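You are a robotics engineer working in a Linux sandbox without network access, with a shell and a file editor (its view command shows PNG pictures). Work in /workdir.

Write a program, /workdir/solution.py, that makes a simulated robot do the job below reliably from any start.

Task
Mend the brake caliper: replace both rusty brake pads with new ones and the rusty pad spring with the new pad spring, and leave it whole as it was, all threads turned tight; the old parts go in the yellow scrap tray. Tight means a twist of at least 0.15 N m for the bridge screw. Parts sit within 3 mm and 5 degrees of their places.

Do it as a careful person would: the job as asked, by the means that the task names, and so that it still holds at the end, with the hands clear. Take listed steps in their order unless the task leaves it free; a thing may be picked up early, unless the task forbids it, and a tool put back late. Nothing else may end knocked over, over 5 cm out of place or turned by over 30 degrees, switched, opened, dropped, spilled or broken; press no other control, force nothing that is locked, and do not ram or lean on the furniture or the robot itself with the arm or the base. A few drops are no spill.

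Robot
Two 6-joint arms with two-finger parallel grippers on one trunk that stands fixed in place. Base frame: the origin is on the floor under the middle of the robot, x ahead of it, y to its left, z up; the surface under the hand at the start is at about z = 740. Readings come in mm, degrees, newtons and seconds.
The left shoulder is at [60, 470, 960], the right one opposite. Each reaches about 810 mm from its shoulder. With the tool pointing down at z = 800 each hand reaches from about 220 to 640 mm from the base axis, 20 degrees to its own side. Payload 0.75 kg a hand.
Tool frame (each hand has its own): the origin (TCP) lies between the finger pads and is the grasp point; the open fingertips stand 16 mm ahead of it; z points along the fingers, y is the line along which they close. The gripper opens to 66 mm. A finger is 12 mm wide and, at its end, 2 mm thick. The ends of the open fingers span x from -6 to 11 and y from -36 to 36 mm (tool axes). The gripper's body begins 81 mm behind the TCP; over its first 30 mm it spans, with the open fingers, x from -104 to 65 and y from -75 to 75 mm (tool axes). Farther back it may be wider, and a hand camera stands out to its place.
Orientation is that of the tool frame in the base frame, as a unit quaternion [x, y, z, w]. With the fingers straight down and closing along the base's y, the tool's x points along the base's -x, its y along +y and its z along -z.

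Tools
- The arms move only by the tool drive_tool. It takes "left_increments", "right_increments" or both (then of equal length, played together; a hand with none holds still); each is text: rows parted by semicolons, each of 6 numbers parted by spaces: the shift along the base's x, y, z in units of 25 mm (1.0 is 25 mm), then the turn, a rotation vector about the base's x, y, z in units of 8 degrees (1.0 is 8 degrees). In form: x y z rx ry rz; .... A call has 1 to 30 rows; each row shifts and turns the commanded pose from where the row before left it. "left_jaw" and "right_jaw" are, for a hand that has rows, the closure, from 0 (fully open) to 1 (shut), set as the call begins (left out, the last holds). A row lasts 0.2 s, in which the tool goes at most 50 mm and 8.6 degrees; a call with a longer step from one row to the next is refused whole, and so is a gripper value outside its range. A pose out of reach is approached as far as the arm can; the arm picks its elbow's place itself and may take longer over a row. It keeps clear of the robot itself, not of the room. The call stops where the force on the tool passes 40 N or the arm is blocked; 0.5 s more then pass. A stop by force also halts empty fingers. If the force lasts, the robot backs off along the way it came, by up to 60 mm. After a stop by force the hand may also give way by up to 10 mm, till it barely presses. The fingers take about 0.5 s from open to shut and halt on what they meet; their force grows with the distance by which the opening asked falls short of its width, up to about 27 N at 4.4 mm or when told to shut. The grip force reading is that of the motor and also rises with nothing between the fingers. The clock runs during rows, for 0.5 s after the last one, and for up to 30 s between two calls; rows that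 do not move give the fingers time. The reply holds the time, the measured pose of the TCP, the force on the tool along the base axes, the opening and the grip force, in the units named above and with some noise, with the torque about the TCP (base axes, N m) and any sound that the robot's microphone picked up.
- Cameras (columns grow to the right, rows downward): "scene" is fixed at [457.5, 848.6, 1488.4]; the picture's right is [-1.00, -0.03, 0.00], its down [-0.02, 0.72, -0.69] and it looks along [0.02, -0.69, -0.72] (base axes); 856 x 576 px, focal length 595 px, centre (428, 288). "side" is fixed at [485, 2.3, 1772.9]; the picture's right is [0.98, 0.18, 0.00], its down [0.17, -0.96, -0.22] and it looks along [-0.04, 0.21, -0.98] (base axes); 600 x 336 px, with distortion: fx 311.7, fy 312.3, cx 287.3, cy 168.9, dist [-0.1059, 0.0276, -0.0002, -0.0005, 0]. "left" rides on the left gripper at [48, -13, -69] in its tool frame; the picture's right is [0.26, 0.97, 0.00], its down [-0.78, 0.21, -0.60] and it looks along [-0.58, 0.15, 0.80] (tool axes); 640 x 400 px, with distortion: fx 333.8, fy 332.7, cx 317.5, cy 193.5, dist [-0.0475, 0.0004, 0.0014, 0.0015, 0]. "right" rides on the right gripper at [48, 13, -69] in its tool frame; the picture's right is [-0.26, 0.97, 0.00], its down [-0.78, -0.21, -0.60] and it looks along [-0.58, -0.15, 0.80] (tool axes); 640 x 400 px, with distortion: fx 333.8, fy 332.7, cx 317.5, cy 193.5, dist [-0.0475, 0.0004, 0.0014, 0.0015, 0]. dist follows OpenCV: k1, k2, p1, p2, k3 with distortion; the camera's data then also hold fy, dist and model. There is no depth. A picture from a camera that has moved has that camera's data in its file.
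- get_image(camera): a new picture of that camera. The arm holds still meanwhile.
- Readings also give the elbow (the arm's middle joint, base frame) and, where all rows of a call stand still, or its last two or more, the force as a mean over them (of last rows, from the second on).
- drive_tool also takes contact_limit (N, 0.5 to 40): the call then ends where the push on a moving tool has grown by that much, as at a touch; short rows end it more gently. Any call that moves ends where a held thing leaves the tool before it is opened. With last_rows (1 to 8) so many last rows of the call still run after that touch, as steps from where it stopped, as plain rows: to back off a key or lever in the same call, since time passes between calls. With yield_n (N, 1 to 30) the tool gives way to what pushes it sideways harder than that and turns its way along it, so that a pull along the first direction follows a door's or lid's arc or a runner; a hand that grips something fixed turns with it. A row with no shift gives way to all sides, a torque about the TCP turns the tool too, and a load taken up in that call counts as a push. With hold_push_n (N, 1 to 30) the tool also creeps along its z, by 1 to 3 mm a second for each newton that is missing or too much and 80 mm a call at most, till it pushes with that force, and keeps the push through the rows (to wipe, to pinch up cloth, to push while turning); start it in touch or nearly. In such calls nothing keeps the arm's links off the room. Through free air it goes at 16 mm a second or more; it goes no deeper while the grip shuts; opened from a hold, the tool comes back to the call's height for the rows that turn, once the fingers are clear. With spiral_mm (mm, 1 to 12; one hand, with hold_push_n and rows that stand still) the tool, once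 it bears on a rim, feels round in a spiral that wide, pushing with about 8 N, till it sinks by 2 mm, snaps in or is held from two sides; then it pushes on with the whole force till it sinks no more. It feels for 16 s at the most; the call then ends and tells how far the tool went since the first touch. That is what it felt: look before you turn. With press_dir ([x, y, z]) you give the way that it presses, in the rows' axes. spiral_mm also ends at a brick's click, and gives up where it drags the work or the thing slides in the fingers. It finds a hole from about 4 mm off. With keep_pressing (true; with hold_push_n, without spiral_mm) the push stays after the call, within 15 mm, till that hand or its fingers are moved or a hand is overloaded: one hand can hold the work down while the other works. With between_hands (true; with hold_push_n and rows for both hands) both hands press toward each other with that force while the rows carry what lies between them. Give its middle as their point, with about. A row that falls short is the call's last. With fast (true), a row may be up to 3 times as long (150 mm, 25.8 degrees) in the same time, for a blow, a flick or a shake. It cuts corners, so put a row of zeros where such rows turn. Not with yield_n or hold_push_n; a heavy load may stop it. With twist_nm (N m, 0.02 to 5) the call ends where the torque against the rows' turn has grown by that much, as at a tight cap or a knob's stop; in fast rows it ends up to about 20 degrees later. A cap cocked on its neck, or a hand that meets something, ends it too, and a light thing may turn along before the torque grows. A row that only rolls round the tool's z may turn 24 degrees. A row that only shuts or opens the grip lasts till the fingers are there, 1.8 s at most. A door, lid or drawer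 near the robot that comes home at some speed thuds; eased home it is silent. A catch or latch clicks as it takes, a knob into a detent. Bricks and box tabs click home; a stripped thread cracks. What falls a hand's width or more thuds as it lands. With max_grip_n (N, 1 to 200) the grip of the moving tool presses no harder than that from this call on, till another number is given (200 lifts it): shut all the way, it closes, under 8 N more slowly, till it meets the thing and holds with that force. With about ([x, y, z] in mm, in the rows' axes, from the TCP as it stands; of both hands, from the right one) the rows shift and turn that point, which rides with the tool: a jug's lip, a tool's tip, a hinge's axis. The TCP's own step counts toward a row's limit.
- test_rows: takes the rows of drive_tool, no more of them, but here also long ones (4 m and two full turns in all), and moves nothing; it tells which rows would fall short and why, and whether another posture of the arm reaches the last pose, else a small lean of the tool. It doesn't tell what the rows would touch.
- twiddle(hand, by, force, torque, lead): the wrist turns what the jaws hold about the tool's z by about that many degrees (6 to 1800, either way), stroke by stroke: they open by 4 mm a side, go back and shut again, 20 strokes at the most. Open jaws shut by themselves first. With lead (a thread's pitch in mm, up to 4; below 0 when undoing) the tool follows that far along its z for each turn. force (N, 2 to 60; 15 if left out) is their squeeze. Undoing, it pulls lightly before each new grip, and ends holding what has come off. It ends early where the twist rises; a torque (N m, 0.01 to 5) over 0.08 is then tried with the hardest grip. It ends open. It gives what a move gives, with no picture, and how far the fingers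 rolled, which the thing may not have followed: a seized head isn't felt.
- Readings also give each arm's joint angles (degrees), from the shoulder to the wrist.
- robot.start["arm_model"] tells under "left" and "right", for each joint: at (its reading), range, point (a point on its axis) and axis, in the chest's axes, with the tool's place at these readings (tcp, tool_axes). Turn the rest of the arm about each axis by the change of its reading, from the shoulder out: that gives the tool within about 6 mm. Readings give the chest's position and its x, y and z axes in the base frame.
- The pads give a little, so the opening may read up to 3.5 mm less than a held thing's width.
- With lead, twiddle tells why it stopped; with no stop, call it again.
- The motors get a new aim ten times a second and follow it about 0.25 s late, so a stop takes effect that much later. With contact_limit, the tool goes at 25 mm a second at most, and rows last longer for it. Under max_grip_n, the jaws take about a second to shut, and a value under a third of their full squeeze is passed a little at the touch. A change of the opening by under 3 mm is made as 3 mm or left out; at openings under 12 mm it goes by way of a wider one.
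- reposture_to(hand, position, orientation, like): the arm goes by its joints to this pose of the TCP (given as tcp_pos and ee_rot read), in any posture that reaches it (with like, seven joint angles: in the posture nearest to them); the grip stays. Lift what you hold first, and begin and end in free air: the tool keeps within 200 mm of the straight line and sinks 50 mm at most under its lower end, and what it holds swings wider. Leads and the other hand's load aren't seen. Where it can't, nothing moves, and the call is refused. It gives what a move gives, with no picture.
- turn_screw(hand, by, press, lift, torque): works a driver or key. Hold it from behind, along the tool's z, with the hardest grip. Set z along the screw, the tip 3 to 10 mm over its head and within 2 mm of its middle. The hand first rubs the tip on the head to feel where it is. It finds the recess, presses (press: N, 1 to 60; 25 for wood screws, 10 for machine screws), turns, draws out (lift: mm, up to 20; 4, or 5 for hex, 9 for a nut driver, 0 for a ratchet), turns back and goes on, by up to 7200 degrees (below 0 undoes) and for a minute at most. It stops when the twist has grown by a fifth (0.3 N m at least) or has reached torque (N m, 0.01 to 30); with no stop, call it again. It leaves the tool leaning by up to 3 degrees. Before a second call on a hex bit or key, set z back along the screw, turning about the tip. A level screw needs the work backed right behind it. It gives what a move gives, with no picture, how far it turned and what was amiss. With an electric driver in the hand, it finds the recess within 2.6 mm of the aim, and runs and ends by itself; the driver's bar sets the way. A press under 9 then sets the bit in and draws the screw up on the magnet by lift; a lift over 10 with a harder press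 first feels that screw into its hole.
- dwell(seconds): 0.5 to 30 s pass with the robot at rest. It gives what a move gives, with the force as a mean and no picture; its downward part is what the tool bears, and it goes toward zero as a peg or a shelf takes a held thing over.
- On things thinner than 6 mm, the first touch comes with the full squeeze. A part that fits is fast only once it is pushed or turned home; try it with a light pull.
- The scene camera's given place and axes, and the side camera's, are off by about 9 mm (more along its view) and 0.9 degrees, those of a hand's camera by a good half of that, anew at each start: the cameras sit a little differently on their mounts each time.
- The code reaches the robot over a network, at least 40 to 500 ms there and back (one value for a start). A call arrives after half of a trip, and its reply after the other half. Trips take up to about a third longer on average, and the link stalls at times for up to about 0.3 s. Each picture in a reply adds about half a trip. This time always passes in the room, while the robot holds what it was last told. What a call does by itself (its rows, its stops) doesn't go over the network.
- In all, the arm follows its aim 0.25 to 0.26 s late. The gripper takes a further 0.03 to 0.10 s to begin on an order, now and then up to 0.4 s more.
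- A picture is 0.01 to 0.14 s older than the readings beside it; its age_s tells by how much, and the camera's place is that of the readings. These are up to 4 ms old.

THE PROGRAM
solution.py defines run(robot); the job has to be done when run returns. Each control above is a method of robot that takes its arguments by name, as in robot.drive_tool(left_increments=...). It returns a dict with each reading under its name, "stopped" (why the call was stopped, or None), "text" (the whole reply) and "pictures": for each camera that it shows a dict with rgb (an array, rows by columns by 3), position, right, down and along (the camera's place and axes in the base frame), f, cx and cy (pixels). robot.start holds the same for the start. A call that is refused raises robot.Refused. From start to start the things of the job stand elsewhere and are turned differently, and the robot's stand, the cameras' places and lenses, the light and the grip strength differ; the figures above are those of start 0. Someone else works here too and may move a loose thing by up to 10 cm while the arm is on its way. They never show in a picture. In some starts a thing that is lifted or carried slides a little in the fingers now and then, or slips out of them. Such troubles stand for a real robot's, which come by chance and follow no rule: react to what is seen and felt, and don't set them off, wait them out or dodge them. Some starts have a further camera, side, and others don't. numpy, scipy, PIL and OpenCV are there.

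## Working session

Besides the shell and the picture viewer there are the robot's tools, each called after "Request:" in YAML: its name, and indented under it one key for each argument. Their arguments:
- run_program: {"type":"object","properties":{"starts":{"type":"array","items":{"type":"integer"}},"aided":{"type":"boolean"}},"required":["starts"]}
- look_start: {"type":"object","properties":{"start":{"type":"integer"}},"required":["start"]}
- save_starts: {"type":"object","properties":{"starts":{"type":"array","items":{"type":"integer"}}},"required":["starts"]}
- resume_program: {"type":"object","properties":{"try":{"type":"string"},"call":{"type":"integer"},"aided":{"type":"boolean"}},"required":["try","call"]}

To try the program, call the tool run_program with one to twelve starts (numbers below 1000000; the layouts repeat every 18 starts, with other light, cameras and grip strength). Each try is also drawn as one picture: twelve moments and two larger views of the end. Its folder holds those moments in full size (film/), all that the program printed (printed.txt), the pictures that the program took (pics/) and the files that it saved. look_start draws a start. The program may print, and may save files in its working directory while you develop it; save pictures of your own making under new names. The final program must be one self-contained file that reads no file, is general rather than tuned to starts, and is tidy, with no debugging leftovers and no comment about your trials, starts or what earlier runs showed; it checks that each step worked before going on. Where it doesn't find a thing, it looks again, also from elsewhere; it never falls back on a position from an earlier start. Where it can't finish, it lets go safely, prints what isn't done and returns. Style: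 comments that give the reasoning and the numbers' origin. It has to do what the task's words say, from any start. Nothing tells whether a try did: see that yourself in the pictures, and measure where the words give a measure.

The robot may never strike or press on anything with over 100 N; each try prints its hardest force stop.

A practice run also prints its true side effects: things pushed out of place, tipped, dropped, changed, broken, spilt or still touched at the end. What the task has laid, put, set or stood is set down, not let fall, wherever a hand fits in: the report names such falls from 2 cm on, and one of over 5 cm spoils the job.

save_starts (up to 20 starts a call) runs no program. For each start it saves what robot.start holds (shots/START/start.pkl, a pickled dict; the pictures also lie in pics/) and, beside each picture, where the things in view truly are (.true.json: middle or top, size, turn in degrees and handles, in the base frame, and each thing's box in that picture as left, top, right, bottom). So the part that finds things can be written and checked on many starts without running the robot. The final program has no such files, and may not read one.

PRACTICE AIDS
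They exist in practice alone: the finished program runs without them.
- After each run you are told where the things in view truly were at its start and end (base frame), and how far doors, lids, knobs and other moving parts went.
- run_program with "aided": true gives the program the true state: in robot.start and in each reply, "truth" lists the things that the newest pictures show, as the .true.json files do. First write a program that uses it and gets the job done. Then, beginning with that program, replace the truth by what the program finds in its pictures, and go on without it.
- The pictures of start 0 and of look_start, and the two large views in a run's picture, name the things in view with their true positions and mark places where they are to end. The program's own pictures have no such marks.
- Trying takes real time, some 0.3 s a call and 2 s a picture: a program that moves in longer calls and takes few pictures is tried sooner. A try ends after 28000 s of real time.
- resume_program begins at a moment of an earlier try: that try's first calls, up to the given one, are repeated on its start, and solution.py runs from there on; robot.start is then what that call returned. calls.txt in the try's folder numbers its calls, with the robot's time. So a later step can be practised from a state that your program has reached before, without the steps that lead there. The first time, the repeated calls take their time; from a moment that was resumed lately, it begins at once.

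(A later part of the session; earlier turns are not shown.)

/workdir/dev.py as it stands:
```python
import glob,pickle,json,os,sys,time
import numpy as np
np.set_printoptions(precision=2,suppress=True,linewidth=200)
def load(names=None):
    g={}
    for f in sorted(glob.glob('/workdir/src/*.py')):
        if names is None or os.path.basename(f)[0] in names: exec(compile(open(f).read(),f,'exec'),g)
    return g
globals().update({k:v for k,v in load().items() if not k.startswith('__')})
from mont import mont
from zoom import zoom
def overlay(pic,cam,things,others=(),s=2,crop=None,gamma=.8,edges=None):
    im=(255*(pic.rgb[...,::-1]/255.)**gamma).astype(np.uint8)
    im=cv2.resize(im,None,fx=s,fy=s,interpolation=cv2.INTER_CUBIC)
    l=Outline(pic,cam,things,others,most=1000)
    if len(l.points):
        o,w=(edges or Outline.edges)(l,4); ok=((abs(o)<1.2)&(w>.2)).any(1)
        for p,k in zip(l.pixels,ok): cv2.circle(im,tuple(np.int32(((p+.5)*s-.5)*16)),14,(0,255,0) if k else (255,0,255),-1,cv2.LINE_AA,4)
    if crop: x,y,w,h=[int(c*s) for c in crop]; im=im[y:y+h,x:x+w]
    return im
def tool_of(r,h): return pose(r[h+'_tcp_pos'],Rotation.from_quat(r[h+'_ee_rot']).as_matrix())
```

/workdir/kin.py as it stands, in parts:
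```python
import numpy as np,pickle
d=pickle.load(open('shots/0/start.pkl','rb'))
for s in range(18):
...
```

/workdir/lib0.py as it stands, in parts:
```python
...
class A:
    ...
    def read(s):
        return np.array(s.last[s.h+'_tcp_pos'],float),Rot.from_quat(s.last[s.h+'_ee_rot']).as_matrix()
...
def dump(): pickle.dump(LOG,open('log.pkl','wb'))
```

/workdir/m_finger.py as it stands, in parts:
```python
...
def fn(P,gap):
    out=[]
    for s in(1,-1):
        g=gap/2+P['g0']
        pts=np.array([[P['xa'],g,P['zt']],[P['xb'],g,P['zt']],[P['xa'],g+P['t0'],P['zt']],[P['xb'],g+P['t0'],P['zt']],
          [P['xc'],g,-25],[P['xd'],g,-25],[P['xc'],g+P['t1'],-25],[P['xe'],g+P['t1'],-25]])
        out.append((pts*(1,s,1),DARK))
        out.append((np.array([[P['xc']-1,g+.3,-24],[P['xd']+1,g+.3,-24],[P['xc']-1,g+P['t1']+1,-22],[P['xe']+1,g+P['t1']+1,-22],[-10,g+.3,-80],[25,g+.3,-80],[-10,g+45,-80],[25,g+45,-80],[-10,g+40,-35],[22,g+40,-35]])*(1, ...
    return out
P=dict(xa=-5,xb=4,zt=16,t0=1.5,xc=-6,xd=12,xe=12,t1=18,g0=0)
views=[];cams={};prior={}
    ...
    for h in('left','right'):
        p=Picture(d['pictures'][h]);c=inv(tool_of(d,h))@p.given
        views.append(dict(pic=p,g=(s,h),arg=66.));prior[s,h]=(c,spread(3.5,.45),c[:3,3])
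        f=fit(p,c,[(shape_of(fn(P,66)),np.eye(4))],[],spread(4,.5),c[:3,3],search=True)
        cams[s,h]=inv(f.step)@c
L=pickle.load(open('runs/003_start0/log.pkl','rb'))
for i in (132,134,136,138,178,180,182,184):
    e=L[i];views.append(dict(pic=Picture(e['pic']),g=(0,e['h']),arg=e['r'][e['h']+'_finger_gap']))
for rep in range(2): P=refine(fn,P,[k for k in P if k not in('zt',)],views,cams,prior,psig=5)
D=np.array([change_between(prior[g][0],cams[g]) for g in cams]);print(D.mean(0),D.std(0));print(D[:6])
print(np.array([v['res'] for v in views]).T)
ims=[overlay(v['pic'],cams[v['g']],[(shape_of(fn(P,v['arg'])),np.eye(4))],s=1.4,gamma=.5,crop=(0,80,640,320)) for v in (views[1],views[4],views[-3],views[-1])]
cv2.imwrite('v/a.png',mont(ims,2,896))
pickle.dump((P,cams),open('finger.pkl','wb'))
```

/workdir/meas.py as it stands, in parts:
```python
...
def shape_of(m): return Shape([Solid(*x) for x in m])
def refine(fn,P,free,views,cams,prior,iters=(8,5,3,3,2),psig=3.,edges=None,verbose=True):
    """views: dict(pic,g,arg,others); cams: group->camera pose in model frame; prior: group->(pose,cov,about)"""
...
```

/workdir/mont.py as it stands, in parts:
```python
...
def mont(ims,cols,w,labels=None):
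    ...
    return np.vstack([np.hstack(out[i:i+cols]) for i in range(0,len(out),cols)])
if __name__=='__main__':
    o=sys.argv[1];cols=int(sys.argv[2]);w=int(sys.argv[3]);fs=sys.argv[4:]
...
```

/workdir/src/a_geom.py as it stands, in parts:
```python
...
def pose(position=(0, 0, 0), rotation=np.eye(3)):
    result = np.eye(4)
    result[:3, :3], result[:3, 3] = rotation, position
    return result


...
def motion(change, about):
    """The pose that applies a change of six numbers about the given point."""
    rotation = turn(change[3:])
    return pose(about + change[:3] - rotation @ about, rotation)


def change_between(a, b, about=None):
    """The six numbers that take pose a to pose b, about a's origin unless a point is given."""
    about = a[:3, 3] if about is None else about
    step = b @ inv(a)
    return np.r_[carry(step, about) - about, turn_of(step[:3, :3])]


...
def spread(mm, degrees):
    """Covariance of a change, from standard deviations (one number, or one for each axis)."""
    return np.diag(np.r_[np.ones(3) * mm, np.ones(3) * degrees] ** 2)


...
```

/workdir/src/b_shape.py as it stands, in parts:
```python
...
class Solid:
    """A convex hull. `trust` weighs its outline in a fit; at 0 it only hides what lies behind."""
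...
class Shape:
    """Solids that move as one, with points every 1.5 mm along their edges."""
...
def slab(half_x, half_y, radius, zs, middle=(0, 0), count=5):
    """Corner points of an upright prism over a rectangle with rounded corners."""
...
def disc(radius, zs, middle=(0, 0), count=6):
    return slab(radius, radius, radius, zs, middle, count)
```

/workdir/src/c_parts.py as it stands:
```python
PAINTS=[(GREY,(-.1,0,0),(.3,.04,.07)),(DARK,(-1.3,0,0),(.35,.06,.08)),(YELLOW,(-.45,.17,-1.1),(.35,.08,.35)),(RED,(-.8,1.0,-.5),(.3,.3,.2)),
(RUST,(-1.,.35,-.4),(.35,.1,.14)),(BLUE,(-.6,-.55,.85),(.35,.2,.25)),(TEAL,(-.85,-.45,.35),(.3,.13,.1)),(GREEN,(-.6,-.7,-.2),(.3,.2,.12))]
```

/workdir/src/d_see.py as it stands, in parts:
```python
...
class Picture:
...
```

View /workdir/v/a.png

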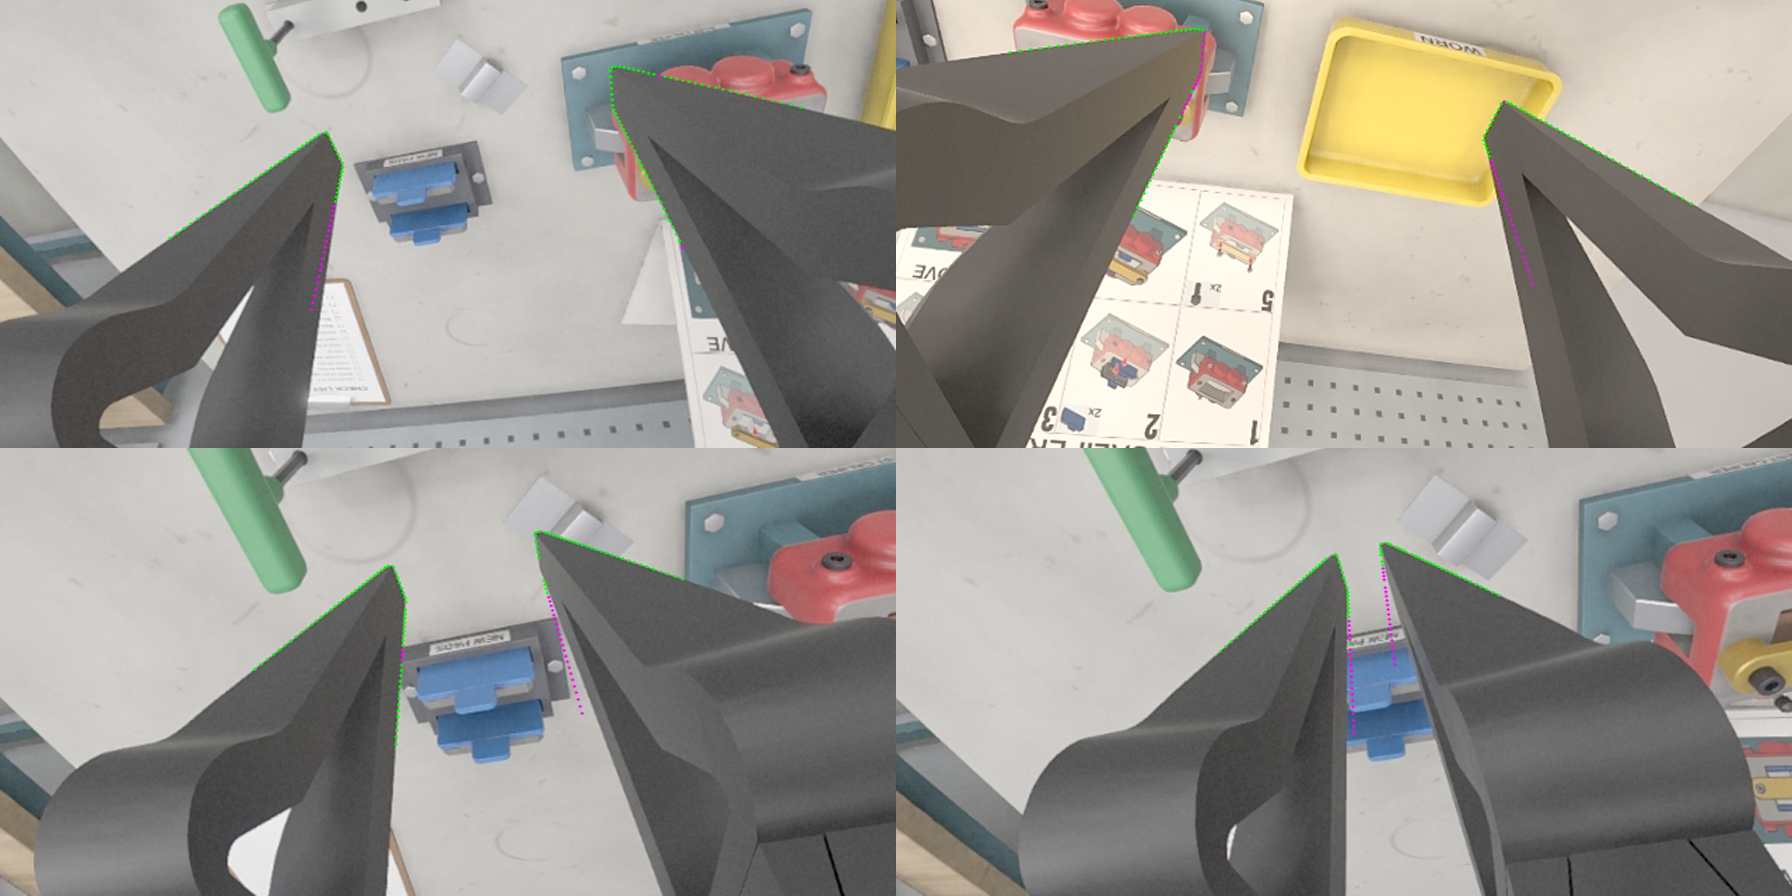

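```bash
cd /workdir; python3 - <<'E'
s=open('m_finger.py').read()
s=s.replace("[P['xc'],g,-25],[P['xd'],g,-25],[P['xc'],g+P['t1'],-25],[P['xe'],g+P['t1'],-25]])","[P['xc'],g+P['g1'],-25],[P['xe'],g+P['g1'],-25],[P['xc'],g+P['t1'],-25],[P['xe'],g+P['t1'],-25]])")
s=s.replace("P=dict(xa=-5,xb=4,zt=16,t0=1.5,xc=-6,xd=12,xe=12,t1=18,g0=0)","P=dict(xa=-3,xb=7,zt=16,t0=1.5,xc=-7,xe=14,t1=19,g0=0,g1=2)").replace("P['xd']","P['xe']").replace("g+.3,-24","g+P['g1']+.3,-24").replace("g+.3,-80","g+5,-80")
s=s.replace("range(2): P=refine","range(3): P=refine").replace("psig=5","psig=5,iters=(10,6,4,2)").replace("print(np.array([v['res'] for v in views]).T)","print(np.array([v['res'] for v in views]).mean(0),np.array([v['res'] for v in views]).min(0))").replace("spread(3.5,.45)","spread(4,.35)")
s=s.replace("2,896","4,450")
open('m_finger.py','w').write(s)
E
python3 m_finger.py
```

```text
reach 10 n 4726 med 0.535
reach 6 n 4982 med 0.255
reach 4 n 5312 med 0.17
reach 2 n 5494 med 0.124
xa=-1.89(0.66) xb=8.09(0.65) t0=1.72(0.13) xc=-16.34(0.67) xe=16.16(0.65) t1=19.69(0.36) g0=-0.08(0.06) g1=3.95(0.11)
reach 10 n 5570 med 0.107
reach 6 n 5551 med 0.097
reach 4 n 5541 med 0.096
reach 2 n 5507 med 0.095
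xa=-1.96(0.66) xb=8.00(0.65) t0=1.74(0.13) xc=-16.61(0.66) xe=16.08(0.65) t1=19.69(0.35) g0=-0.07(0.05) g1=4.00(0.10)
reach 10 n 5579 med 0.099
reach 6 n 5549 med 0.097
reach 4 n 5541 med 0.096
reach 2 n 5508 med 0.095
xa=-1.97(0.66) xb=7.99(0.65) t0=1.74(0.13) xc=-16.62(0.66) xe=16.07(0.65) t1=19.69(0.35) g0=-0.07(0.05) g1=4.00(0.10)
[ 0.    1.26 -1.13 -0.07 -0.01  0.04] [5.16 2.93 5.47 0.2  0.17 0.22]
[[ 4.71  1.41 -6.13 -0.3   0.05  0.16]
 [12.5  -2.03 -6.97  0.3   0.1  -0.14]
 [-3.14  7.2   8.03 -0.34  0.26  0.41]
 [-3.79  1.19  1.71  0.06 -0.22 -0.11]
 [ 1.18 -2.23 -6.68 -0.15  0.06  0.08]
 [ 5.77  2.83 -8.3   0.21 -0.2  -0.27]]
[  0.97   0.1  125.18] [ 0.85  0.07 92.  ]
```

View /workdir/v/a.png

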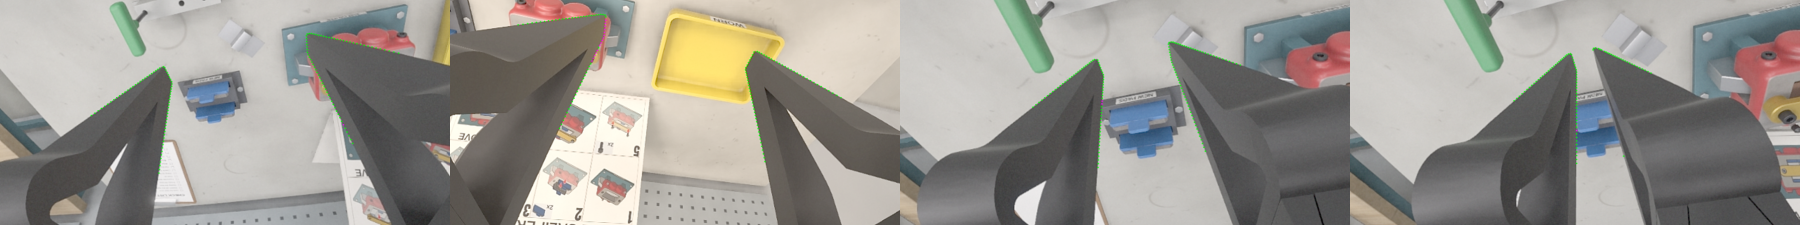

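```bash
cd /workdir; cat >> src/c_parts.py <<'E'


def finger_solids(gap):
    """Both fingers at an opening, in the tool's axes: a wedge to the tip, and the bow behind it."""
    y = gap / 2
    wedge = np.vstack([box((-2, 8), (y, y + 1.7), [16]), box((-16.6, 16.1), (y + 4, y + 19.7), [-25])])
    bow = np.vstack([box((-17.5, 17), (y + 4, y + 21), [-23]), box((-22, 20), [y + 38], [-36]),
                     box((-36, 27), (y + 9, y + 42), [-80])])
    return [Solid(points * (1, side, 1), DARK, trust)
            for side in (1, -1) for points, trust in ((wedge, 1), (bow, 0))]
E
cat > m_cal.py <<'E'
from meas import *
def cylx(r,xs,y,z): return disc(r,xs,(y,z))[:,[2,0,1]]
def fn(P,arg):
    out=[]
    c=P['bc']
    if arg:
        out.append((np.vstack([slab(P['bw'],P['bl'],P['br'],(P['bz0'],852-c),count=7),slab(P['bw']-c,P['bl']-c,P['br']-c,[852],count=7)]),YELLOW))
        for s in(1,-1):
            out.append((disc(P['fr'],(836,P['bz0']+.5),(0,s*56)),YELLOW))
            out.append((np.vstack([disc(P['sr'],(852,P['sz']-.6),(0,s*56)),disc(P['sr']-.6,[P['sz']],(0,s*56))]),DARK))
            out.append((box((s*P['ta'],s*P['tb']),(-P['tw'],P['tw']),(828,848)),RUST,0))
        out.append((box((-25,25),(-41,41),(800,831)),RUST,0))
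    top=slab(P['hx'],P['hy'],P['hr'],(P['z']-.2,P['z']))
    body=np.vstack([slab(P['hx']+.1,P['hy']+.1,P['hr'],[P['z']-.2]),slab(P['rx']-1,P['ry']-1,P['rr'],[P['z']-2]),slab(P['rx'],P['ry'],P['rr'],(P['rz'],P['z']-6))])
    for s in(1,-1):
        for pts,paint,t,e in((top,GREY,1,0),(body,RED,.3,.3)):
            a=pts[s*pts[:,0]>0];b=a.copy();b[:,0]=s*(P['wx']+e);out.append((np.vstack([a,b]),paint,t))
            a=pts[s*pts[:,1]>0];b=a.copy();b[:,1]=s*(P['wy']+e);out.append((np.vstack([a,b]),paint,t))
        out.append((box((s*P['wx'],s*(P['wx']+.3)),(-P['wy'],P['wy']),(780,P['z']-.2)),DARK,0))
        out.append((box((-P['wx'],P['wx']),(s*P['wy'],s*(P['wy']+.3)),(780,P['z']-.2)),DARK,0))
        for t in(1,-1):
            out.append((cylx(P['cr'],(s*36,s*P['cx']),t*P['cy'],P['cz']),RED,.1))
            out.append((disc(P['nr'],(P['pz'],P['nz']),(s*P['nx'],t*P['ny'])),GREY,.3))
    out.append((box((-P['px'],P['px']),(-P['py'],P['py']),(740,P['pz'])),TEAL))
    return out
P=dict(bc=.8,bw=13,bl=69,br=12.9,bz0=845,fr=11,sr=6.5,sz=860,ta=20,tb=26,tw=14,hx=38,hy=67,hr=8,z=836,rx=42,ry=71,rr=10,rz=775,wx=26,wy=42,cr=21,cx=58,cy=22,cz=805,nr=6,pz=748,nz=753,nx=50,ny=83,px=62,py=95)
if __name__=='__main__':
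    FP,FC=pickle.load(open('finger.pkl','rb'))
    L=pickle.load(open('runs/003_start0/log.pkl','rb'))
    views=[];cams={};prior={}
    fing=Shape(finger_solids(66))
    br=shape_of(fn(P,1)[:9])
    for i in list(range(2,41,2))+[145,159,161,165,188]:
        e=L[i];h=e['h'];p=Picture(e['pic']);X=FC[0,h]
        d=pickle.load(open('shots/0/start.pkl','rb'));nom=inv(tool_of(d,h))@Picture(d['pictures'][h]).given
        c=pose((-475,-150,0))@p.given@inv(nom)@X
        tcp=(c@inv(X))[:3,3]
        oth=lambda cam,X=X:[(fing,cam@inv(X))]
        f=fit(p,c,[(br if i<100 else shape_of(fn(P,1)),np.eye(4))],oth(c),spread(6,3),tcp,search=True)
        cams[i]=inv(f.step)@c;prior[i]=(c,spread(8,4),tcp);views.append(dict(pic=p,g=i,arg=1,others=oth))
        print(i,change_between(c,cams[i],tcp),f.count,round(f.share,2))
    pickle.dump((cams,prior),open('cal0.pkl','wb'))
    sh=shape_of(fn(P,1))
    cv2.imwrite('v/a.png',mont([overlay(v['pic'],cams[v['g']],[(sh,np.eye(4))],v['others'](cams[v['g']]),s=1.5,crop=(0,0,640,270)) for v in views if v['g'] in(2,8,16,28,38,159)],2,960))
E
time python3 m_cal.py
```

```text
2 [-3.2   5.94  1.47 -1.02  1.96 -2.13] 235 0.96
4 [-2.62  5.47  1.26 -0.83  1.04 -1.75] 199 0.97
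6 [-1.44  4.56  0.35 -0.85  0.36 -1.5 ] 152 0.97
8 [-1.37  6.54  1.   -0.48  0.94 -1.88] 236 0.94
10 [-1.53  5.21  3.07 -0.77  2.61 -1.73] 157 0.95
12 [-0.89  5.49  1.75 -1.46  3.09 -1.72] 181 0.95
14 [-0.96  5.94  1.76 -0.35  3.   -1.97] 137 0.98
16 [-0.95  4.18  1.62 -1.07  3.9  -2.01] 145 0.78
18 [-0.03  5.62  1.63 -1.2   5.33 -1.82] 283 0.88
20 [ 1.09  2.19  6.27 -0.66  1.57 -2.19] 132 0.96
22 [ 2.24  5.92 -1.74 -0.55  1.09 -1.25] 210 0.96
24 [ 3.37 12.46 -3.08  1.18  2.    0.22] 263 0.96
26 [-3.2   3.96  5.59 -1.76  2.18 -2.12] 166 0.94
28 [-2.6   4.74  1.8  -0.27  1.71 -1.83] 159 0.99
30 [-1.14  4.96  1.19 -0.87  3.71 -1.39] 128 1.0
32 [-0.25  4.17  2.08 -0.94  2.75 -2.06] 179 0.99
34 [-1.42  3.84  7.41 -0.75  2.52 -2.53] 102 1.0
36 [ 4.8  11.31 -4.71  1.89  1.62  1.  ] 158 0.99
38 [-0.41  6.96 -2.56  0.42  2.53 -1.1 ] 197 1.0
40 [-2.63  6.24  1.65 -1.46  1.69 -2.05] 223 0.99
145 [1.17 3.43 0.22 0.92 1.71 0.02] 65 0.89
159 [ 1.69  7.22  3.58  1.23  0.94 -0.51] 144 0.82
161 [ 3.94 -1.87 -9.27  4.57  2.27  0.23] 91 0.78
165 [ 0.59  5.58  2.08 -0.42  1.84 -0.36] 111 0.92
188 [ 0.03  2.94 -3.2  -0.32 -0.23  1.83] 63 0.73
real	0m10.471s
user	0m17.116s
sys	0m0.883s
```

View /workdir/v/a.png

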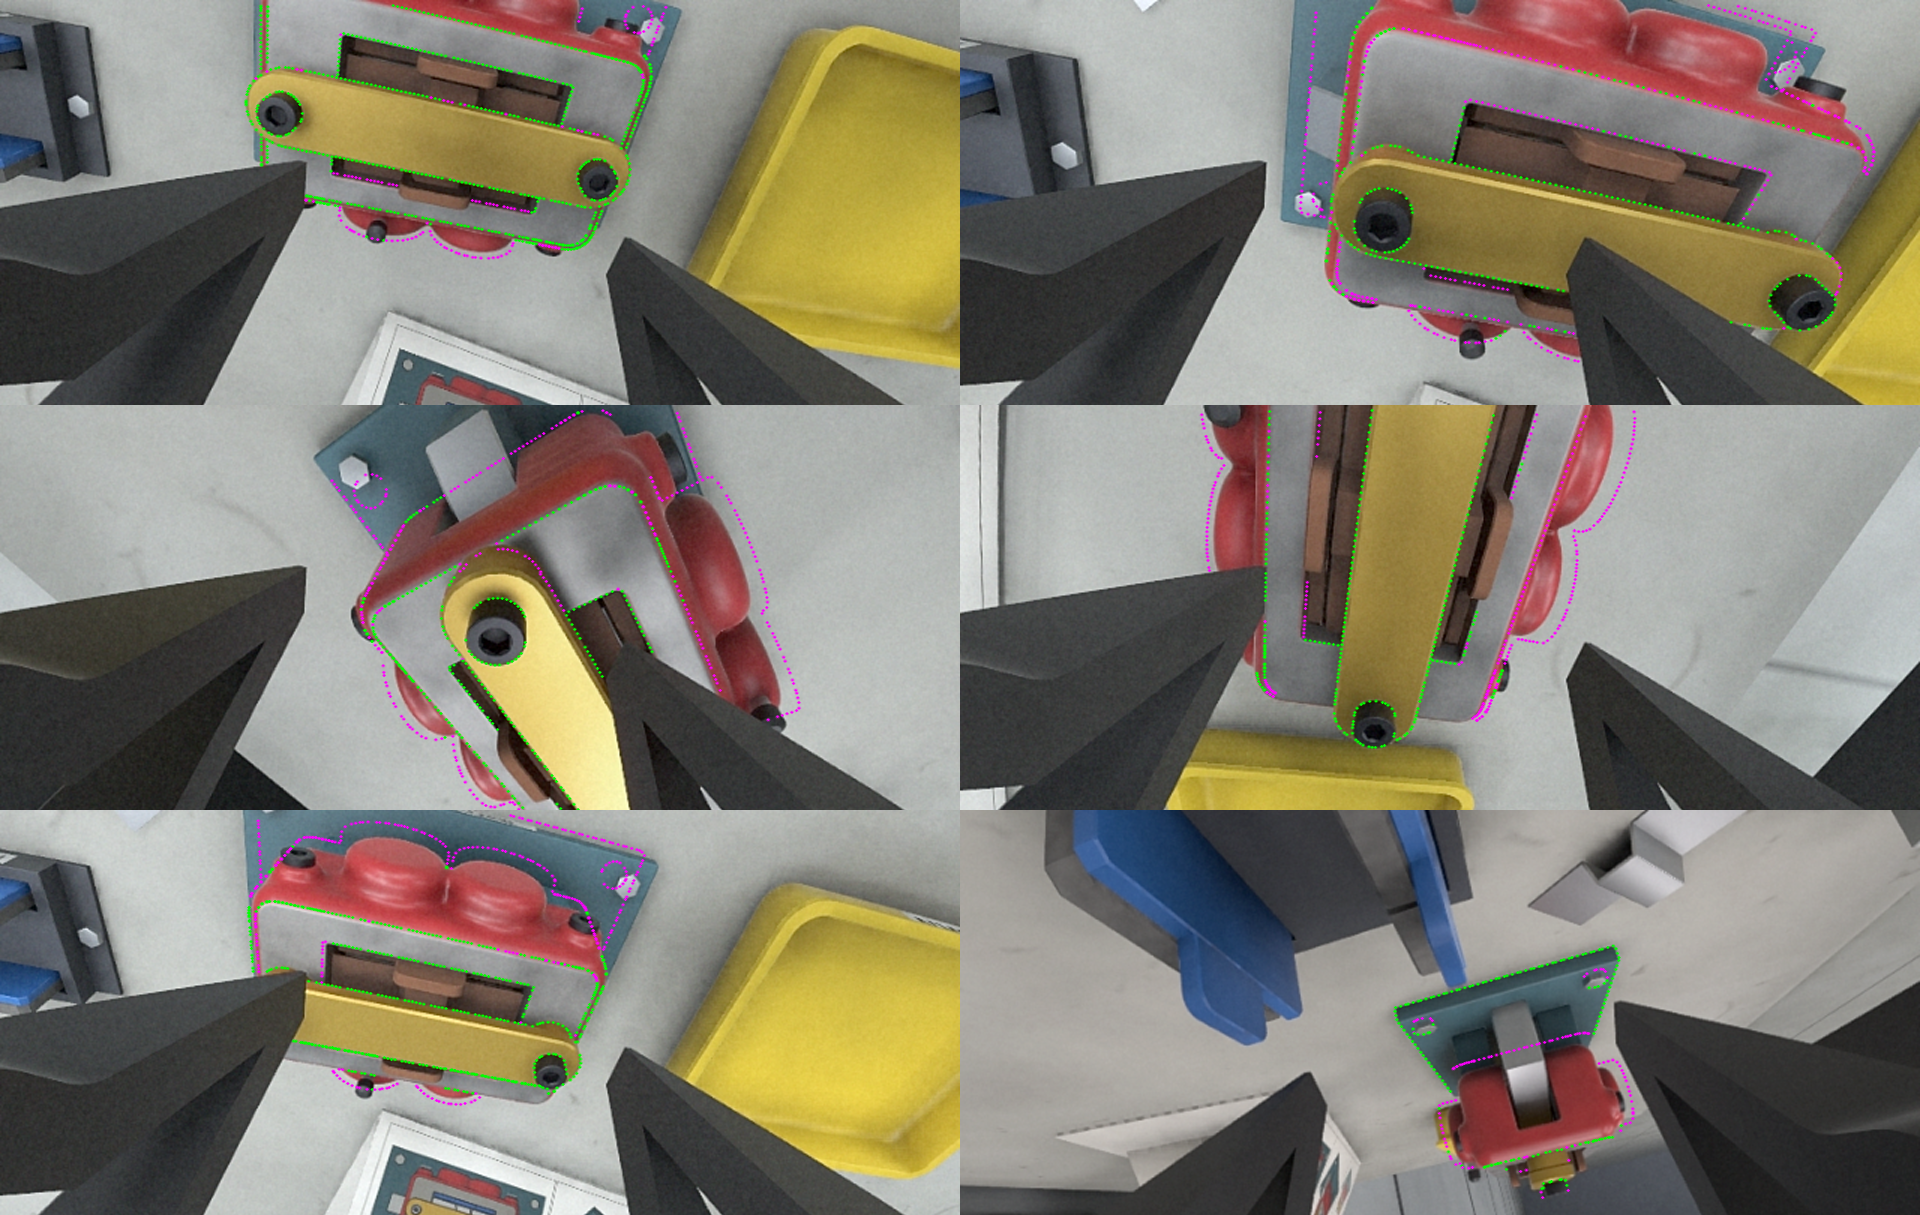

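```bash
cd /workdir; cat > m_cal2.py <<'E'
from meas import *
def cylx(r,xs,y,z): return disc(r,xs,(y,z))[:,[2,0,1]]
def fn(P,arg):
    out=[]
    c=P['bc']
    if arg:
        out.append((np.vstack([slab(P['bw'],P['bl'],P['br'],(P['bz0']+c,852-c),count=7),slab(P['bw']-c,P['bl']-c,P['br']-c,[P['bz0'],852],count=7)]),YELLOW))
        for s in(1,-1):
            out.append((disc(P['fr'],(836,P['bz0']+.5),(0,s*56)),YELLOW))
            out.append((np.vstack([disc(P['sr'],(852,P['sz']-.6),(0,s*56)),disc(P['sr']-.6,[P['sz']],(0,s*56))]),DARK))
            out.append((np.vstack([box((s*P['ta'],s*P['tb']),(-P['tw'],P['tw']),(828,844)),box((s*P['ta'],s*P['tb']),(-P['tw']+3,P['tw']-3),[848])]),RUST,.2))
        out.append((box((-25,25),(-41,41),(800,831)),RUST,0))
    top=slab(P['hx'],P['hy'],P['hr'],(P['z']-.2,P['z']))
    body=np.vstack([slab(P['hx']+.1,P['hy']+.1,P['hr'],[P['z']-.2]),slab(P['rx']-1,P['ry']-1,P['rr'],[P['z']-P['r1']]),slab(P['rx'],P['ry'],P['rr'],(P['rz']+5,P['z']-6)),slab(P['rx']-3,P['ry']-3,P['rr'],[P['rz']])])
    for s in(1,-1):
        for pts,paint,t,e in((top,GREY,1,0),(body,RED,.3,.3)):
            a=pts[s*pts[:,0]>0];b=a.copy();b[:,0]=s*(P['wx']+e);out.append((np.vstack([a,b]),paint,t))
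            a=pts[s*pts[:,1]>0];b=a.copy();b[:,1]=s*(P['wy']+e);out.append((np.vstack([a,b]),paint,t))
        out.append((box((s*P['wx'],s*(P['wx']+.3)),(-P['wy'],P['wy']),(780,P['z']-.2)),DARK,0))
        out.append((box((-P['wx'],P['wx']),(s*P['wy'],s*(P['wy']+.3)),(780,P['z']-.2)),DARK,0))
        out.append((np.vstack([box((-P['dx'],P['dx']),[s*60],(748,P['dz'])),box((-P['dx'],P['dx']),[s*P['dy']],(748,P['dz2'])),box((-P['dx'],P['dx']),[s*(P['ry']+.5)],[P['dz']])]),GREY,.1))
        for t in(1,-1):
            out.append((np.vstack([cylx(P['cr'],(s*36,s*(P['cx']-3)),t*P['cy'],P['cz']),cylx(P['cr']-3,[s*P['cx']],t*P['cy'],P['cz'])]),RED,.2))
            out.append((disc(P['nr'],(P['pz'],P['nz']),(s*P['nx'],t*P['ny'])),GREY,.3))
            out.append((cylx(P['kr'],(s*38,s*P['kx']),t*P['ky'],P['kz']),DARK,.1))
    out.append((box((-P['px'],P['px']),(-P['py'],P['py']),(740,P['pz'])),TEAL))
    return out
P=dict(bc=.8,bw=13,bl=69,br=12.9,bz0=845,fr=11,sr=6.5,sz=860,ta=21,tb=26,tw=14,hx=38,hy=67,hr=8,z=836,rx=42,ry=71,rr=10,rz=783,r1=2,wx=26.5,wy=42,cr=20,cx=54,cy=21,cz=805,nr=6,pz=748,nz=753,nx=53,ny=88,px=65,py=100,dx=10,dy=95,dz=795,dz2=775,kr=6,kx=47,ky=57,kz=813)
if __name__=='__main__':
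    FP,FC=pickle.load(open('finger.pkl','rb'))
    L=pickle.load(open('runs/003_start0/log.pkl','rb'))
    views=[];cams,prior=pickle.load(open('cal0.pkl','rb'))
    fing=Shape(finger_solids(66))
    for i in cams:
        e=L[i];h=e['h'];p=Picture(e['pic']);X=FC[0,h]
        views.append(dict(pic=p,g=i,arg=1,others=lambda cam,X=X:[(fing,cam@inv(X))]))
    X=FC[4,'right'];d=pickle.load(open('shots/4/start.pkl','rb'));nom=inv(tool_of(d,'right'))@Picture(d['pictures']['right']).given
    for n in('004','006','009','011','014','025','028'):
        q=json.load(open(f'runs/002_start4/pics/{n}_right.json'));q['rgb']=cv2.imread(f'runs/002_start4/pics/{n}_right.png')[...,::-1];p=Picture(q)
        c=pose((-475,-50,0))@p.given@inv(nom)@X;tcp=(c@inv(X))[:3,3];oth=lambda cam,X=X:[(fing,cam@inv(X))]
        f=fit(p,c,[(shape_of(fn(P,1)),np.eye(4))],oth(c),spread(6,3),tcp,search=True)
        cams[n]=inv(f.step)@c;prior[n]=(c,spread(8,4),tcp);views.append(dict(pic=p,g=n,arg=1,others=oth))
        print(n,change_between(c,cams[n],tcp),f.count,round(f.share,2))
    for rep in range(2): P=refine(fn,P,[k for k in P if k not in('br',)],views,cams,prior,psig=4,iters=(10,8,5,3,2))
    pickle.dump((P,cams,prior),open('cal1.pkl','wb'))
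    for v in views: print(v['g'],change_between(prior[v['g']][0],cams[v['g']],prior[v['g']][2]),np.array(v['res']))
    sh=shape_of(fn(P,1))
    cv2.imwrite('v/a.png',mont([overlay(v['pic'],cams[v['g']],[(sh,np.eye(4))],v['others'](cams[v['g']]),s=1.5,crop=(0,0,640,270)) for v in views if v['g'] in('009',8,16,'014')],2,900))
E
time python3 m_cal2.py
```

```text
004 [ 7.1  -0.6  -0.09  3.45  2.41  0.58] 188 0.78
006 [-0.52  0.52  0.73  3.42  1.48 -0.08] 126 0.62
009 [-3.92  2.62 -3.51  2.86 -0.86 -0.21] 191 0.84
011 [-2.09  4.93  4.05  1.4   1.49 -1.13] 170 0.8
014 [-1.02 -1.29 -6.61  3.07 -0.79  1.05] 169 0.82
025 [  3.72  -3.21 -11.62   4.91  -0.69  -0.1 ] 156 0.7
028 [ 1.05  9.54 -0.1   1.12 -0.71 -1.49] 120 0.8
reach 10 n 11852 med 1.003
reach 8 n 11838 med 0.467
reach 5 n 11466 med 0.348
reach 3 n 11177 med 0.271
reach 2 n 10897 med 0.223
bc=1.06(0.13) bw=13.06(0.04) bl=69.25(0.09) bz0=844.03(0.20) fr=11.88(0.10) sr=6.51(0.04) sz=860.14(0.14) ta=20.76(1.66) tb=25.54(0.13) tw=13.84(0.28) hx=37.83(0.05) hy=67.54(0.09) hr=6.54(0.24) z=835.80(0.11) rx=41.75(0.16) ry=71.44(0.14) rr=10.00(0.45) rz=779.21(0.44) r1=3.05(0.29) wx=26.03(0.05) wy=41.92(0.06) cr=20.63(0.26) cx=55.18(0.17) cy=21.00(0.22) cz=805.87(0.28) nr=5.01(0.28) pz=749.38(0.42) nz=753.63(0.60) nx=49.86(0.37) ny=90.79(0.38) px=61.61(0.18) py=103.52(0.23) dx=10.79(0.99) dy=94.71(3.62) dz=795.99(3.41) dz2=774.94(3.64) kr=6.40(0.31) kx=50.10(0.44) ky=57.98(0.36) kz=815.94(0.57)
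reach 10 n 11636 med 0.252
reach 8 n 11547 med 0.28
reach 5 n 11434 med 0.265
reach 3 n 11173 med 0.231
reach 2 n 10960 med 0.201
bc=1.08(0.13) bw=13.07(0.04) bl=69.27(0.09) bz0=844.00(0.20) fr=11.91(0.09) sr=6.51(0.04) sz=860.14(0.14) ta=20.71(1.89) tb=25.54(0.13) tw=13.84(0.30) hx=37.86(0.05) hy=67.61(0.08) hr=6.45(0.24) z=835.73(0.11) rx=41.66(0.15) ry=71.50(0.14) rr=9.86(0.46) rz=778.74(0.41) r1=2.99(0.29) wx=26.03(0.05) wy=41.94(0.07) cr=20.68(0.25) cx=55.22(0.17) cy=21.03(0.21) cz=805.82(0.27) nr=5.27(0.29) pz=749.50(0.37) nz=754.02(0.54) nx=49.05(0.31) ny=91.25(0.32) px=61.58(0.16) py=103.71(0.20) dx=11.32(0.99) dy=92.18(1.44) dz=796.60(3.47) dz2=774.38(3.68) kr=6.39(0.27) kx=50.39(0.26) ky=58.01(0.31) kz=816.11(0.46)
2 [-1.44  6.01  1.79 -1.07  3.03 -2.2 ] [  0.95   0.24 475.  ]
4 [-0.83  5.63  1.76 -1.    3.16 -1.81] [  0.98   0.25 407.  ]
6 [-0.63  4.77  1.16 -1.39  3.4  -1.52] [  0.95   0.3  383.  ]
8 [-0.24  6.57  1.51 -0.69  3.29 -2.  ] [  0.95   0.34 446.  ]
10 [-1.33  5.58  2.6  -1.4   2.81 -1.89] [  0.88   0.3  456.  ]
12 [-0.72  5.43  2.29 -1.19  3.44 -1.7 ] [  0.91   0.15 448.  ]
14 [-0.78  6.88  2.65 -1.18  3.36 -2.09] [  0.9    0.14 368.  ]
16 [-0.81  5.13  2.05 -1.86  3.63 -1.6 ] [  0.88   0.48 371.  ]
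18 [-1.27  5.58  1.81 -1.12  3.72 -1.81] [  0.86   0.23 340.  ]
20 [ 0.99  4.35  4.84 -2.63  1.68 -1.99] [  0.87   0.35 403.  ]
22 [ 2.41  5.93 -1.35 -0.44  2.06 -1.33] [  0.96   0.25 305.  ]
24 [ 3.46 11.79 -2.89  1.64  2.7   0.82] [  0.98   0.14 298.  ]
26 [-1.12  6.1   1.84 -1.04  3.03 -1.82] [  0.86   0.3  412.  ]
28 [-1.05  5.01  1.86 -0.42  3.48 -1.86] [  0.95   0.17 448.  ]
30 [-1.16  4.8   1.64 -1.02  3.49 -1.37] [  0.9    0.18 385.  ]
32 [-0.13  4.01  2.68 -1.15  2.75 -2.09] [  0.91   0.19 397.  ]
34 [-0.56  6.82  5.8  -2.31  3.06 -2.96] [  0.89   0.19 417.  ]
36 [ 2.76 11.52 -1.87  1.43  2.73  0.29] [  0.96   0.14 326.  ]
38 [-0.77  7.1  -0.07  0.09  3.17 -1.2 ] [  0.95   0.15 425.  ]
40 [-0.99  5.83  1.98 -1.16  3.16 -1.87] [  0.96   0.22 415.  ]
145 [-0.6   0.04 -0.48 -0.12  0.93 -0.46] [ 0.8   0.08 71.  ]
159 [ 2.19 -2.22  3.18  1.45  1.03 -0.4 ] [  0.92   0.14 245.  ]
161 [ 0.96 -4.14  0.63  0.06  1.38 -0.52] [  0.9    0.15 185.  ]
165 [ 0.31 -3.5   0.11  0.58  1.71 -0.45] [  0.96   0.1  130.  ]
188 [ 0.28 -0.43 -0.09 -1.51  0.17  1.22] [ 0.84  0.55 72.  ]
004 [-1.3   4.48  0.42  1.79 -0.2  -0.09] [  0.96   0.13 444.  ]
006 [-2.93  3.01 -0.23  1.82 -0.32 -0.63] [  0.91   0.18 355.  ]
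009 [-3.43  3.12  0.12  2.02  0.23 -0.6 ] [  0.93   0.19 372.  ]
011 [-3.26  3.29 -0.03  2.04 -0.1  -0.61] [  0.93   0.17 349.  ]
014 [-3.57  2.9  -0.37  1.72  0.54 -0.36] [  0.95   0.14 351.  ]
025 [-1.68  2.04 -0.9   2.12 -0.66 -1.24] [  0.93   0.15 232.  ]
028 [-2.9   3.04  1.81  1.47 -0.49 -1.33] [  0.89   0.18 229.  ]
real	1m11.643s
user	1m58.194s
sys	0m4.071s
```

View /workdir/v/a.png

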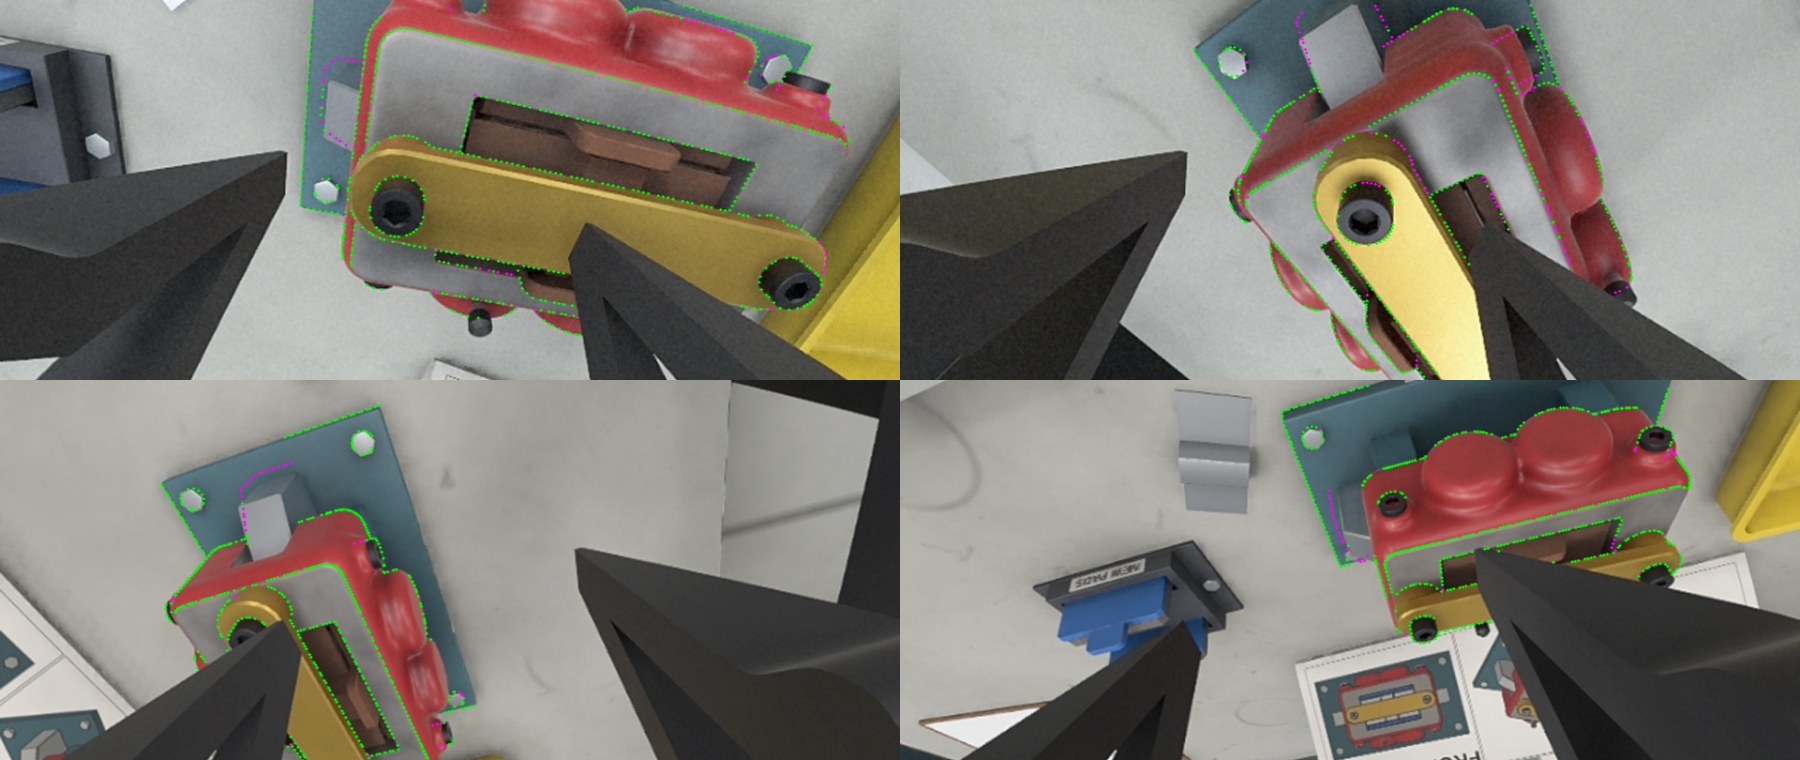

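```bash
cd /workdir; cat > m_rack.py <<'E'
from meas import *
def plate(xs,hy,z0,z1,r): return slab(hy,(z1-z0)/2,r,xs,(0,(z0+z1)/2),count=4)[:,[2,0,1]]
def fn(P,arg):
    out=[]
    for s in(1,-1):
        o=np.array([s*27,0,776.])
        out.append((plate((-7,P['t']),P['hy'],-32,P['top'],P['r'])+o,BLUE))
        out.append((plate((-7,P['t']),P['tw'],0,P['tz'],P['tr'])+o,BLUE))
        out.append((plate((P['t'],P['lx']),P['ly'],-30,P['lz'],P['lr'])+o,DARK,.15))
        out.append((disc(P['nr'],(P['fz'],P['nz']),(0,s*P['ny'])),GREY,.3))
    out.append((box((-P['rx'],P['rx']),(-P['ry'],P['ry']),(740,P['rz'])),DARK))
    out.append((box((-P['fx'],P['fx']),(-P['fy'],P['fy']),(740,P['fz'])),DARK))
    return out
P=dict(t=-2,hy=41,top=14,r=4,tw=14,tz=32,tr=5,lx=7,ly=38,lz=12,lr=4,nr=5,fz=743,nz=747,ny=57,rx=41,ry=48,rz=760,fx=41,fy=65)
FP,FC=pickle.load(open('finger.pkl','rb'))
L=pickle.load(open('runs/003_start0/log.pkl','rb'))
fing=Shape(finger_solids(66))
def setup(ids,origin,fn,P,search=True):
    views=[];cams={};prior={}
    for i in ids:
        e=L[i];h=e['h'];p=Picture(e['pic']);X=FC[0,h]
        d=pickle.load(open('shots/0/start.pkl','rb'));nom=inv(tool_of(d,h))@Picture(d['pictures'][h]).given
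        c=p.given@inv(nom)@X;tcp=(c@inv(X))[:3,3]
        c=inv(origin)@motion(np.array([.5,-2.5,.5,.2,1.3,-.45]),tcp)@c;tcp=(c@inv(X))[:3,3]
        oth=lambda cam,X=X:[(fing,cam@inv(X))]
        f=fit(p,c,[(shape_of(fn(P,1)),np.eye(4))],oth(c),spread(2,.7),tcp,search=search)
        cams[i]=inv(f.step)@c;prior[i]=(c,spread(2.5,1.),tcp);views.append(dict(pic=p,g=i,arg=1,others=oth))
    return views,cams,prior
def show(views,cams,prior,fn,P,ids,w=600,crop=(100,0,450,300)):
    for v in views: print(v['g'],change_between(prior[v['g']][0],cams[v['g']],prior[v['g']][2]),np.array(v.get('res',0)))
    sh=shape_of(fn(P,1))
    return [overlay(v['pic'],cams[v['g']],[(sh,np.eye(4))],v['others'](cams[v['g']]),s=w/crop[2],crop=crop) for v in views if v['g'] in ids]
if __name__=='__main__':
    views,cams,prior=setup([145,147,149,151,153,155,157,159,161,169,171,188],pose((525,-110,0)),fn,P)
    for rep in range(2): P=refine(fn,P,list(P),views,cams,prior,psig=4,iters=(12,8,5,3,2))
    ims=show(views,cams,prior,fn,P,(145,147,153,155))
    def kb(P,a):
        return [(box((-P['x'],P['x']),(P['y0'],P['y1']),(740,P['z'])),GREY,0),
           *[(disc(P['r'],(P['z'],P['z']+.1),(P['hx'],P[k])),DARK) for k in('h1','h2')],
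           (disc(3.2,(P['z'],840)),DARK),(np.vstack([slab(P['gx'],P['gy'],6,(P['g0']+4,P['g1']-4)),slab(P['gx']-3,P['gy']-4,3,(P['g0'],P['g1']))]),GREEN),(disc(6,(P['g2'],840)),GREEN,.2)]
    K=dict(x=14,y0=-15,y1=115,z=766,r=4.5,hx=0,h1=60,h2=90,gx=38,gy=9,g0=838,g1=856,g2=830)
    views,cams,prior=setup([171,173,175,188],pose((320,-164,0)),kb,K)
    for rep in range(2): K=refine(kb,K,['z','r','hx','h1','h2','gx','gy','g0','g2'],views,cams,prior,psig=5,iters=(16,12,8,5,3))
    ims+=show(views,cams,prior,kb,K,(171,173))
    cv2.imwrite('v/a.png',mont(ims,3,600))
E
time python3 m_rack.py | grep -v reach
```

```text
t=-2.49(0.13) hy=40.90(0.10) top=13.55(0.30) r=4.20(0.39) tw=13.86(0.09) tz=31.61(0.32) tr=4.50(0.39) lx=6.71(0.29) ly=38.35(0.42) lz=12.93(0.52) lr=3.70(1.57) nr=5.08(0.47) fz=743.04(0.43) nz=748.34(0.97) ny=58.03(0.53) rx=42.05(0.12) ry=49.95(0.19) rz=759.08(0.44) fx=42.02(0.14) fy=65.97(0.17)
t=-2.51(0.12) hy=40.90(0.10) top=13.57(0.30) r=4.22(0.38) tw=13.86(0.09) tz=31.63(0.32) tr=4.49(0.39) lx=6.66(0.29) ly=38.37(0.42) lz=13.01(0.51) lr=3.75(1.52) nr=5.23(0.46) fz=743.06(0.42) nz=748.19(0.97) ny=58.18(0.49) rx=42.04(0.12) ry=49.95(0.19) rz=759.09(0.43) fx=42.02(0.14) fy=65.96(0.17)
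145 [-0.47 -0.64  0.02  0.26  0.09  0.23] [  0.78   0.1  289.  ]
147 [-0.79  0.1  -0.26  0.57  0.02  0.04] [  0.93   0.2  269.  ]
149 [-0.32  0.24  1.63  0.74 -0.19  0.4 ] [  0.96   0.17 232.  ]
151 [-0.66 -0.8  -0.26  0.28  0.07 -0.02] [  0.95   0.15 267.  ]
153 [-0.97  0.33  0.98  0.59  0.06  0.33] [  0.95   0.18 250.  ]
155 [-0.1  -0.46 -0.3   0.38  0.05 -0.1 ] [  0.81   0.1  351.  ]
157 [-0.1  -2.76 -1.64 -0.   -0.04 -0.44] [  0.95   0.08 403.  ]
159 [ 1.25  0.71  2.89  0.97 -0.56 -0.11] [  0.95   0.19 224.  ]
161 [-0.47 -2.41 -0.76  0.34 -0.18  0.1 ] [  0.95   0.09 299.  ]
169 [-0.91 -1.4  -0.37 -0.02 -0.07  0.24] [  0.92   0.08 199.  ]
171 [-0.81 -1.83 -0.4  -0.    0.08 -0.09] [  0.94   0.09 255.  ]
188 [-1.1  -1.14 -0.37 -0.12  0.06  0.09] [  0.95   0.09 208.  ]
z=773.59(1.30) r=4.69(0.14) hx=0.26(0.44) h1=61.66(0.59) h2=90.00(5.00) gx=37.66(0.31) gy=8.61(0.11) g0=835.92(0.38) g2=823.65(0.74)
z=774.16(1.27) r=4.66(0.13) hx=0.20(0.44) h1=61.66(0.59) h2=90.00(5.00) gx=37.64(0.31) gy=8.64(0.10) g0=835.97(0.37) g2=823.56(0.73)
171 [-0.74 -0.84 -0.35 -0.37 -0.03 -0.16] [  0.89   0.3  137.  ]
173 [-0.9   0.5  -0.19 -0.43  0.16 -0.15] [  0.9    0.14 116.  ]
175 [-0.58 -2.05  0.41  0.28 -0.17  0.21] [  0.83   0.3  118.  ]
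188 [-0.55 -0.81 -0.02 -0.28  0.15  0.09] [  0.91   0.08 139.  ]
real	0m15.281s
user	0m25.636s
sys	0m0.715s
```

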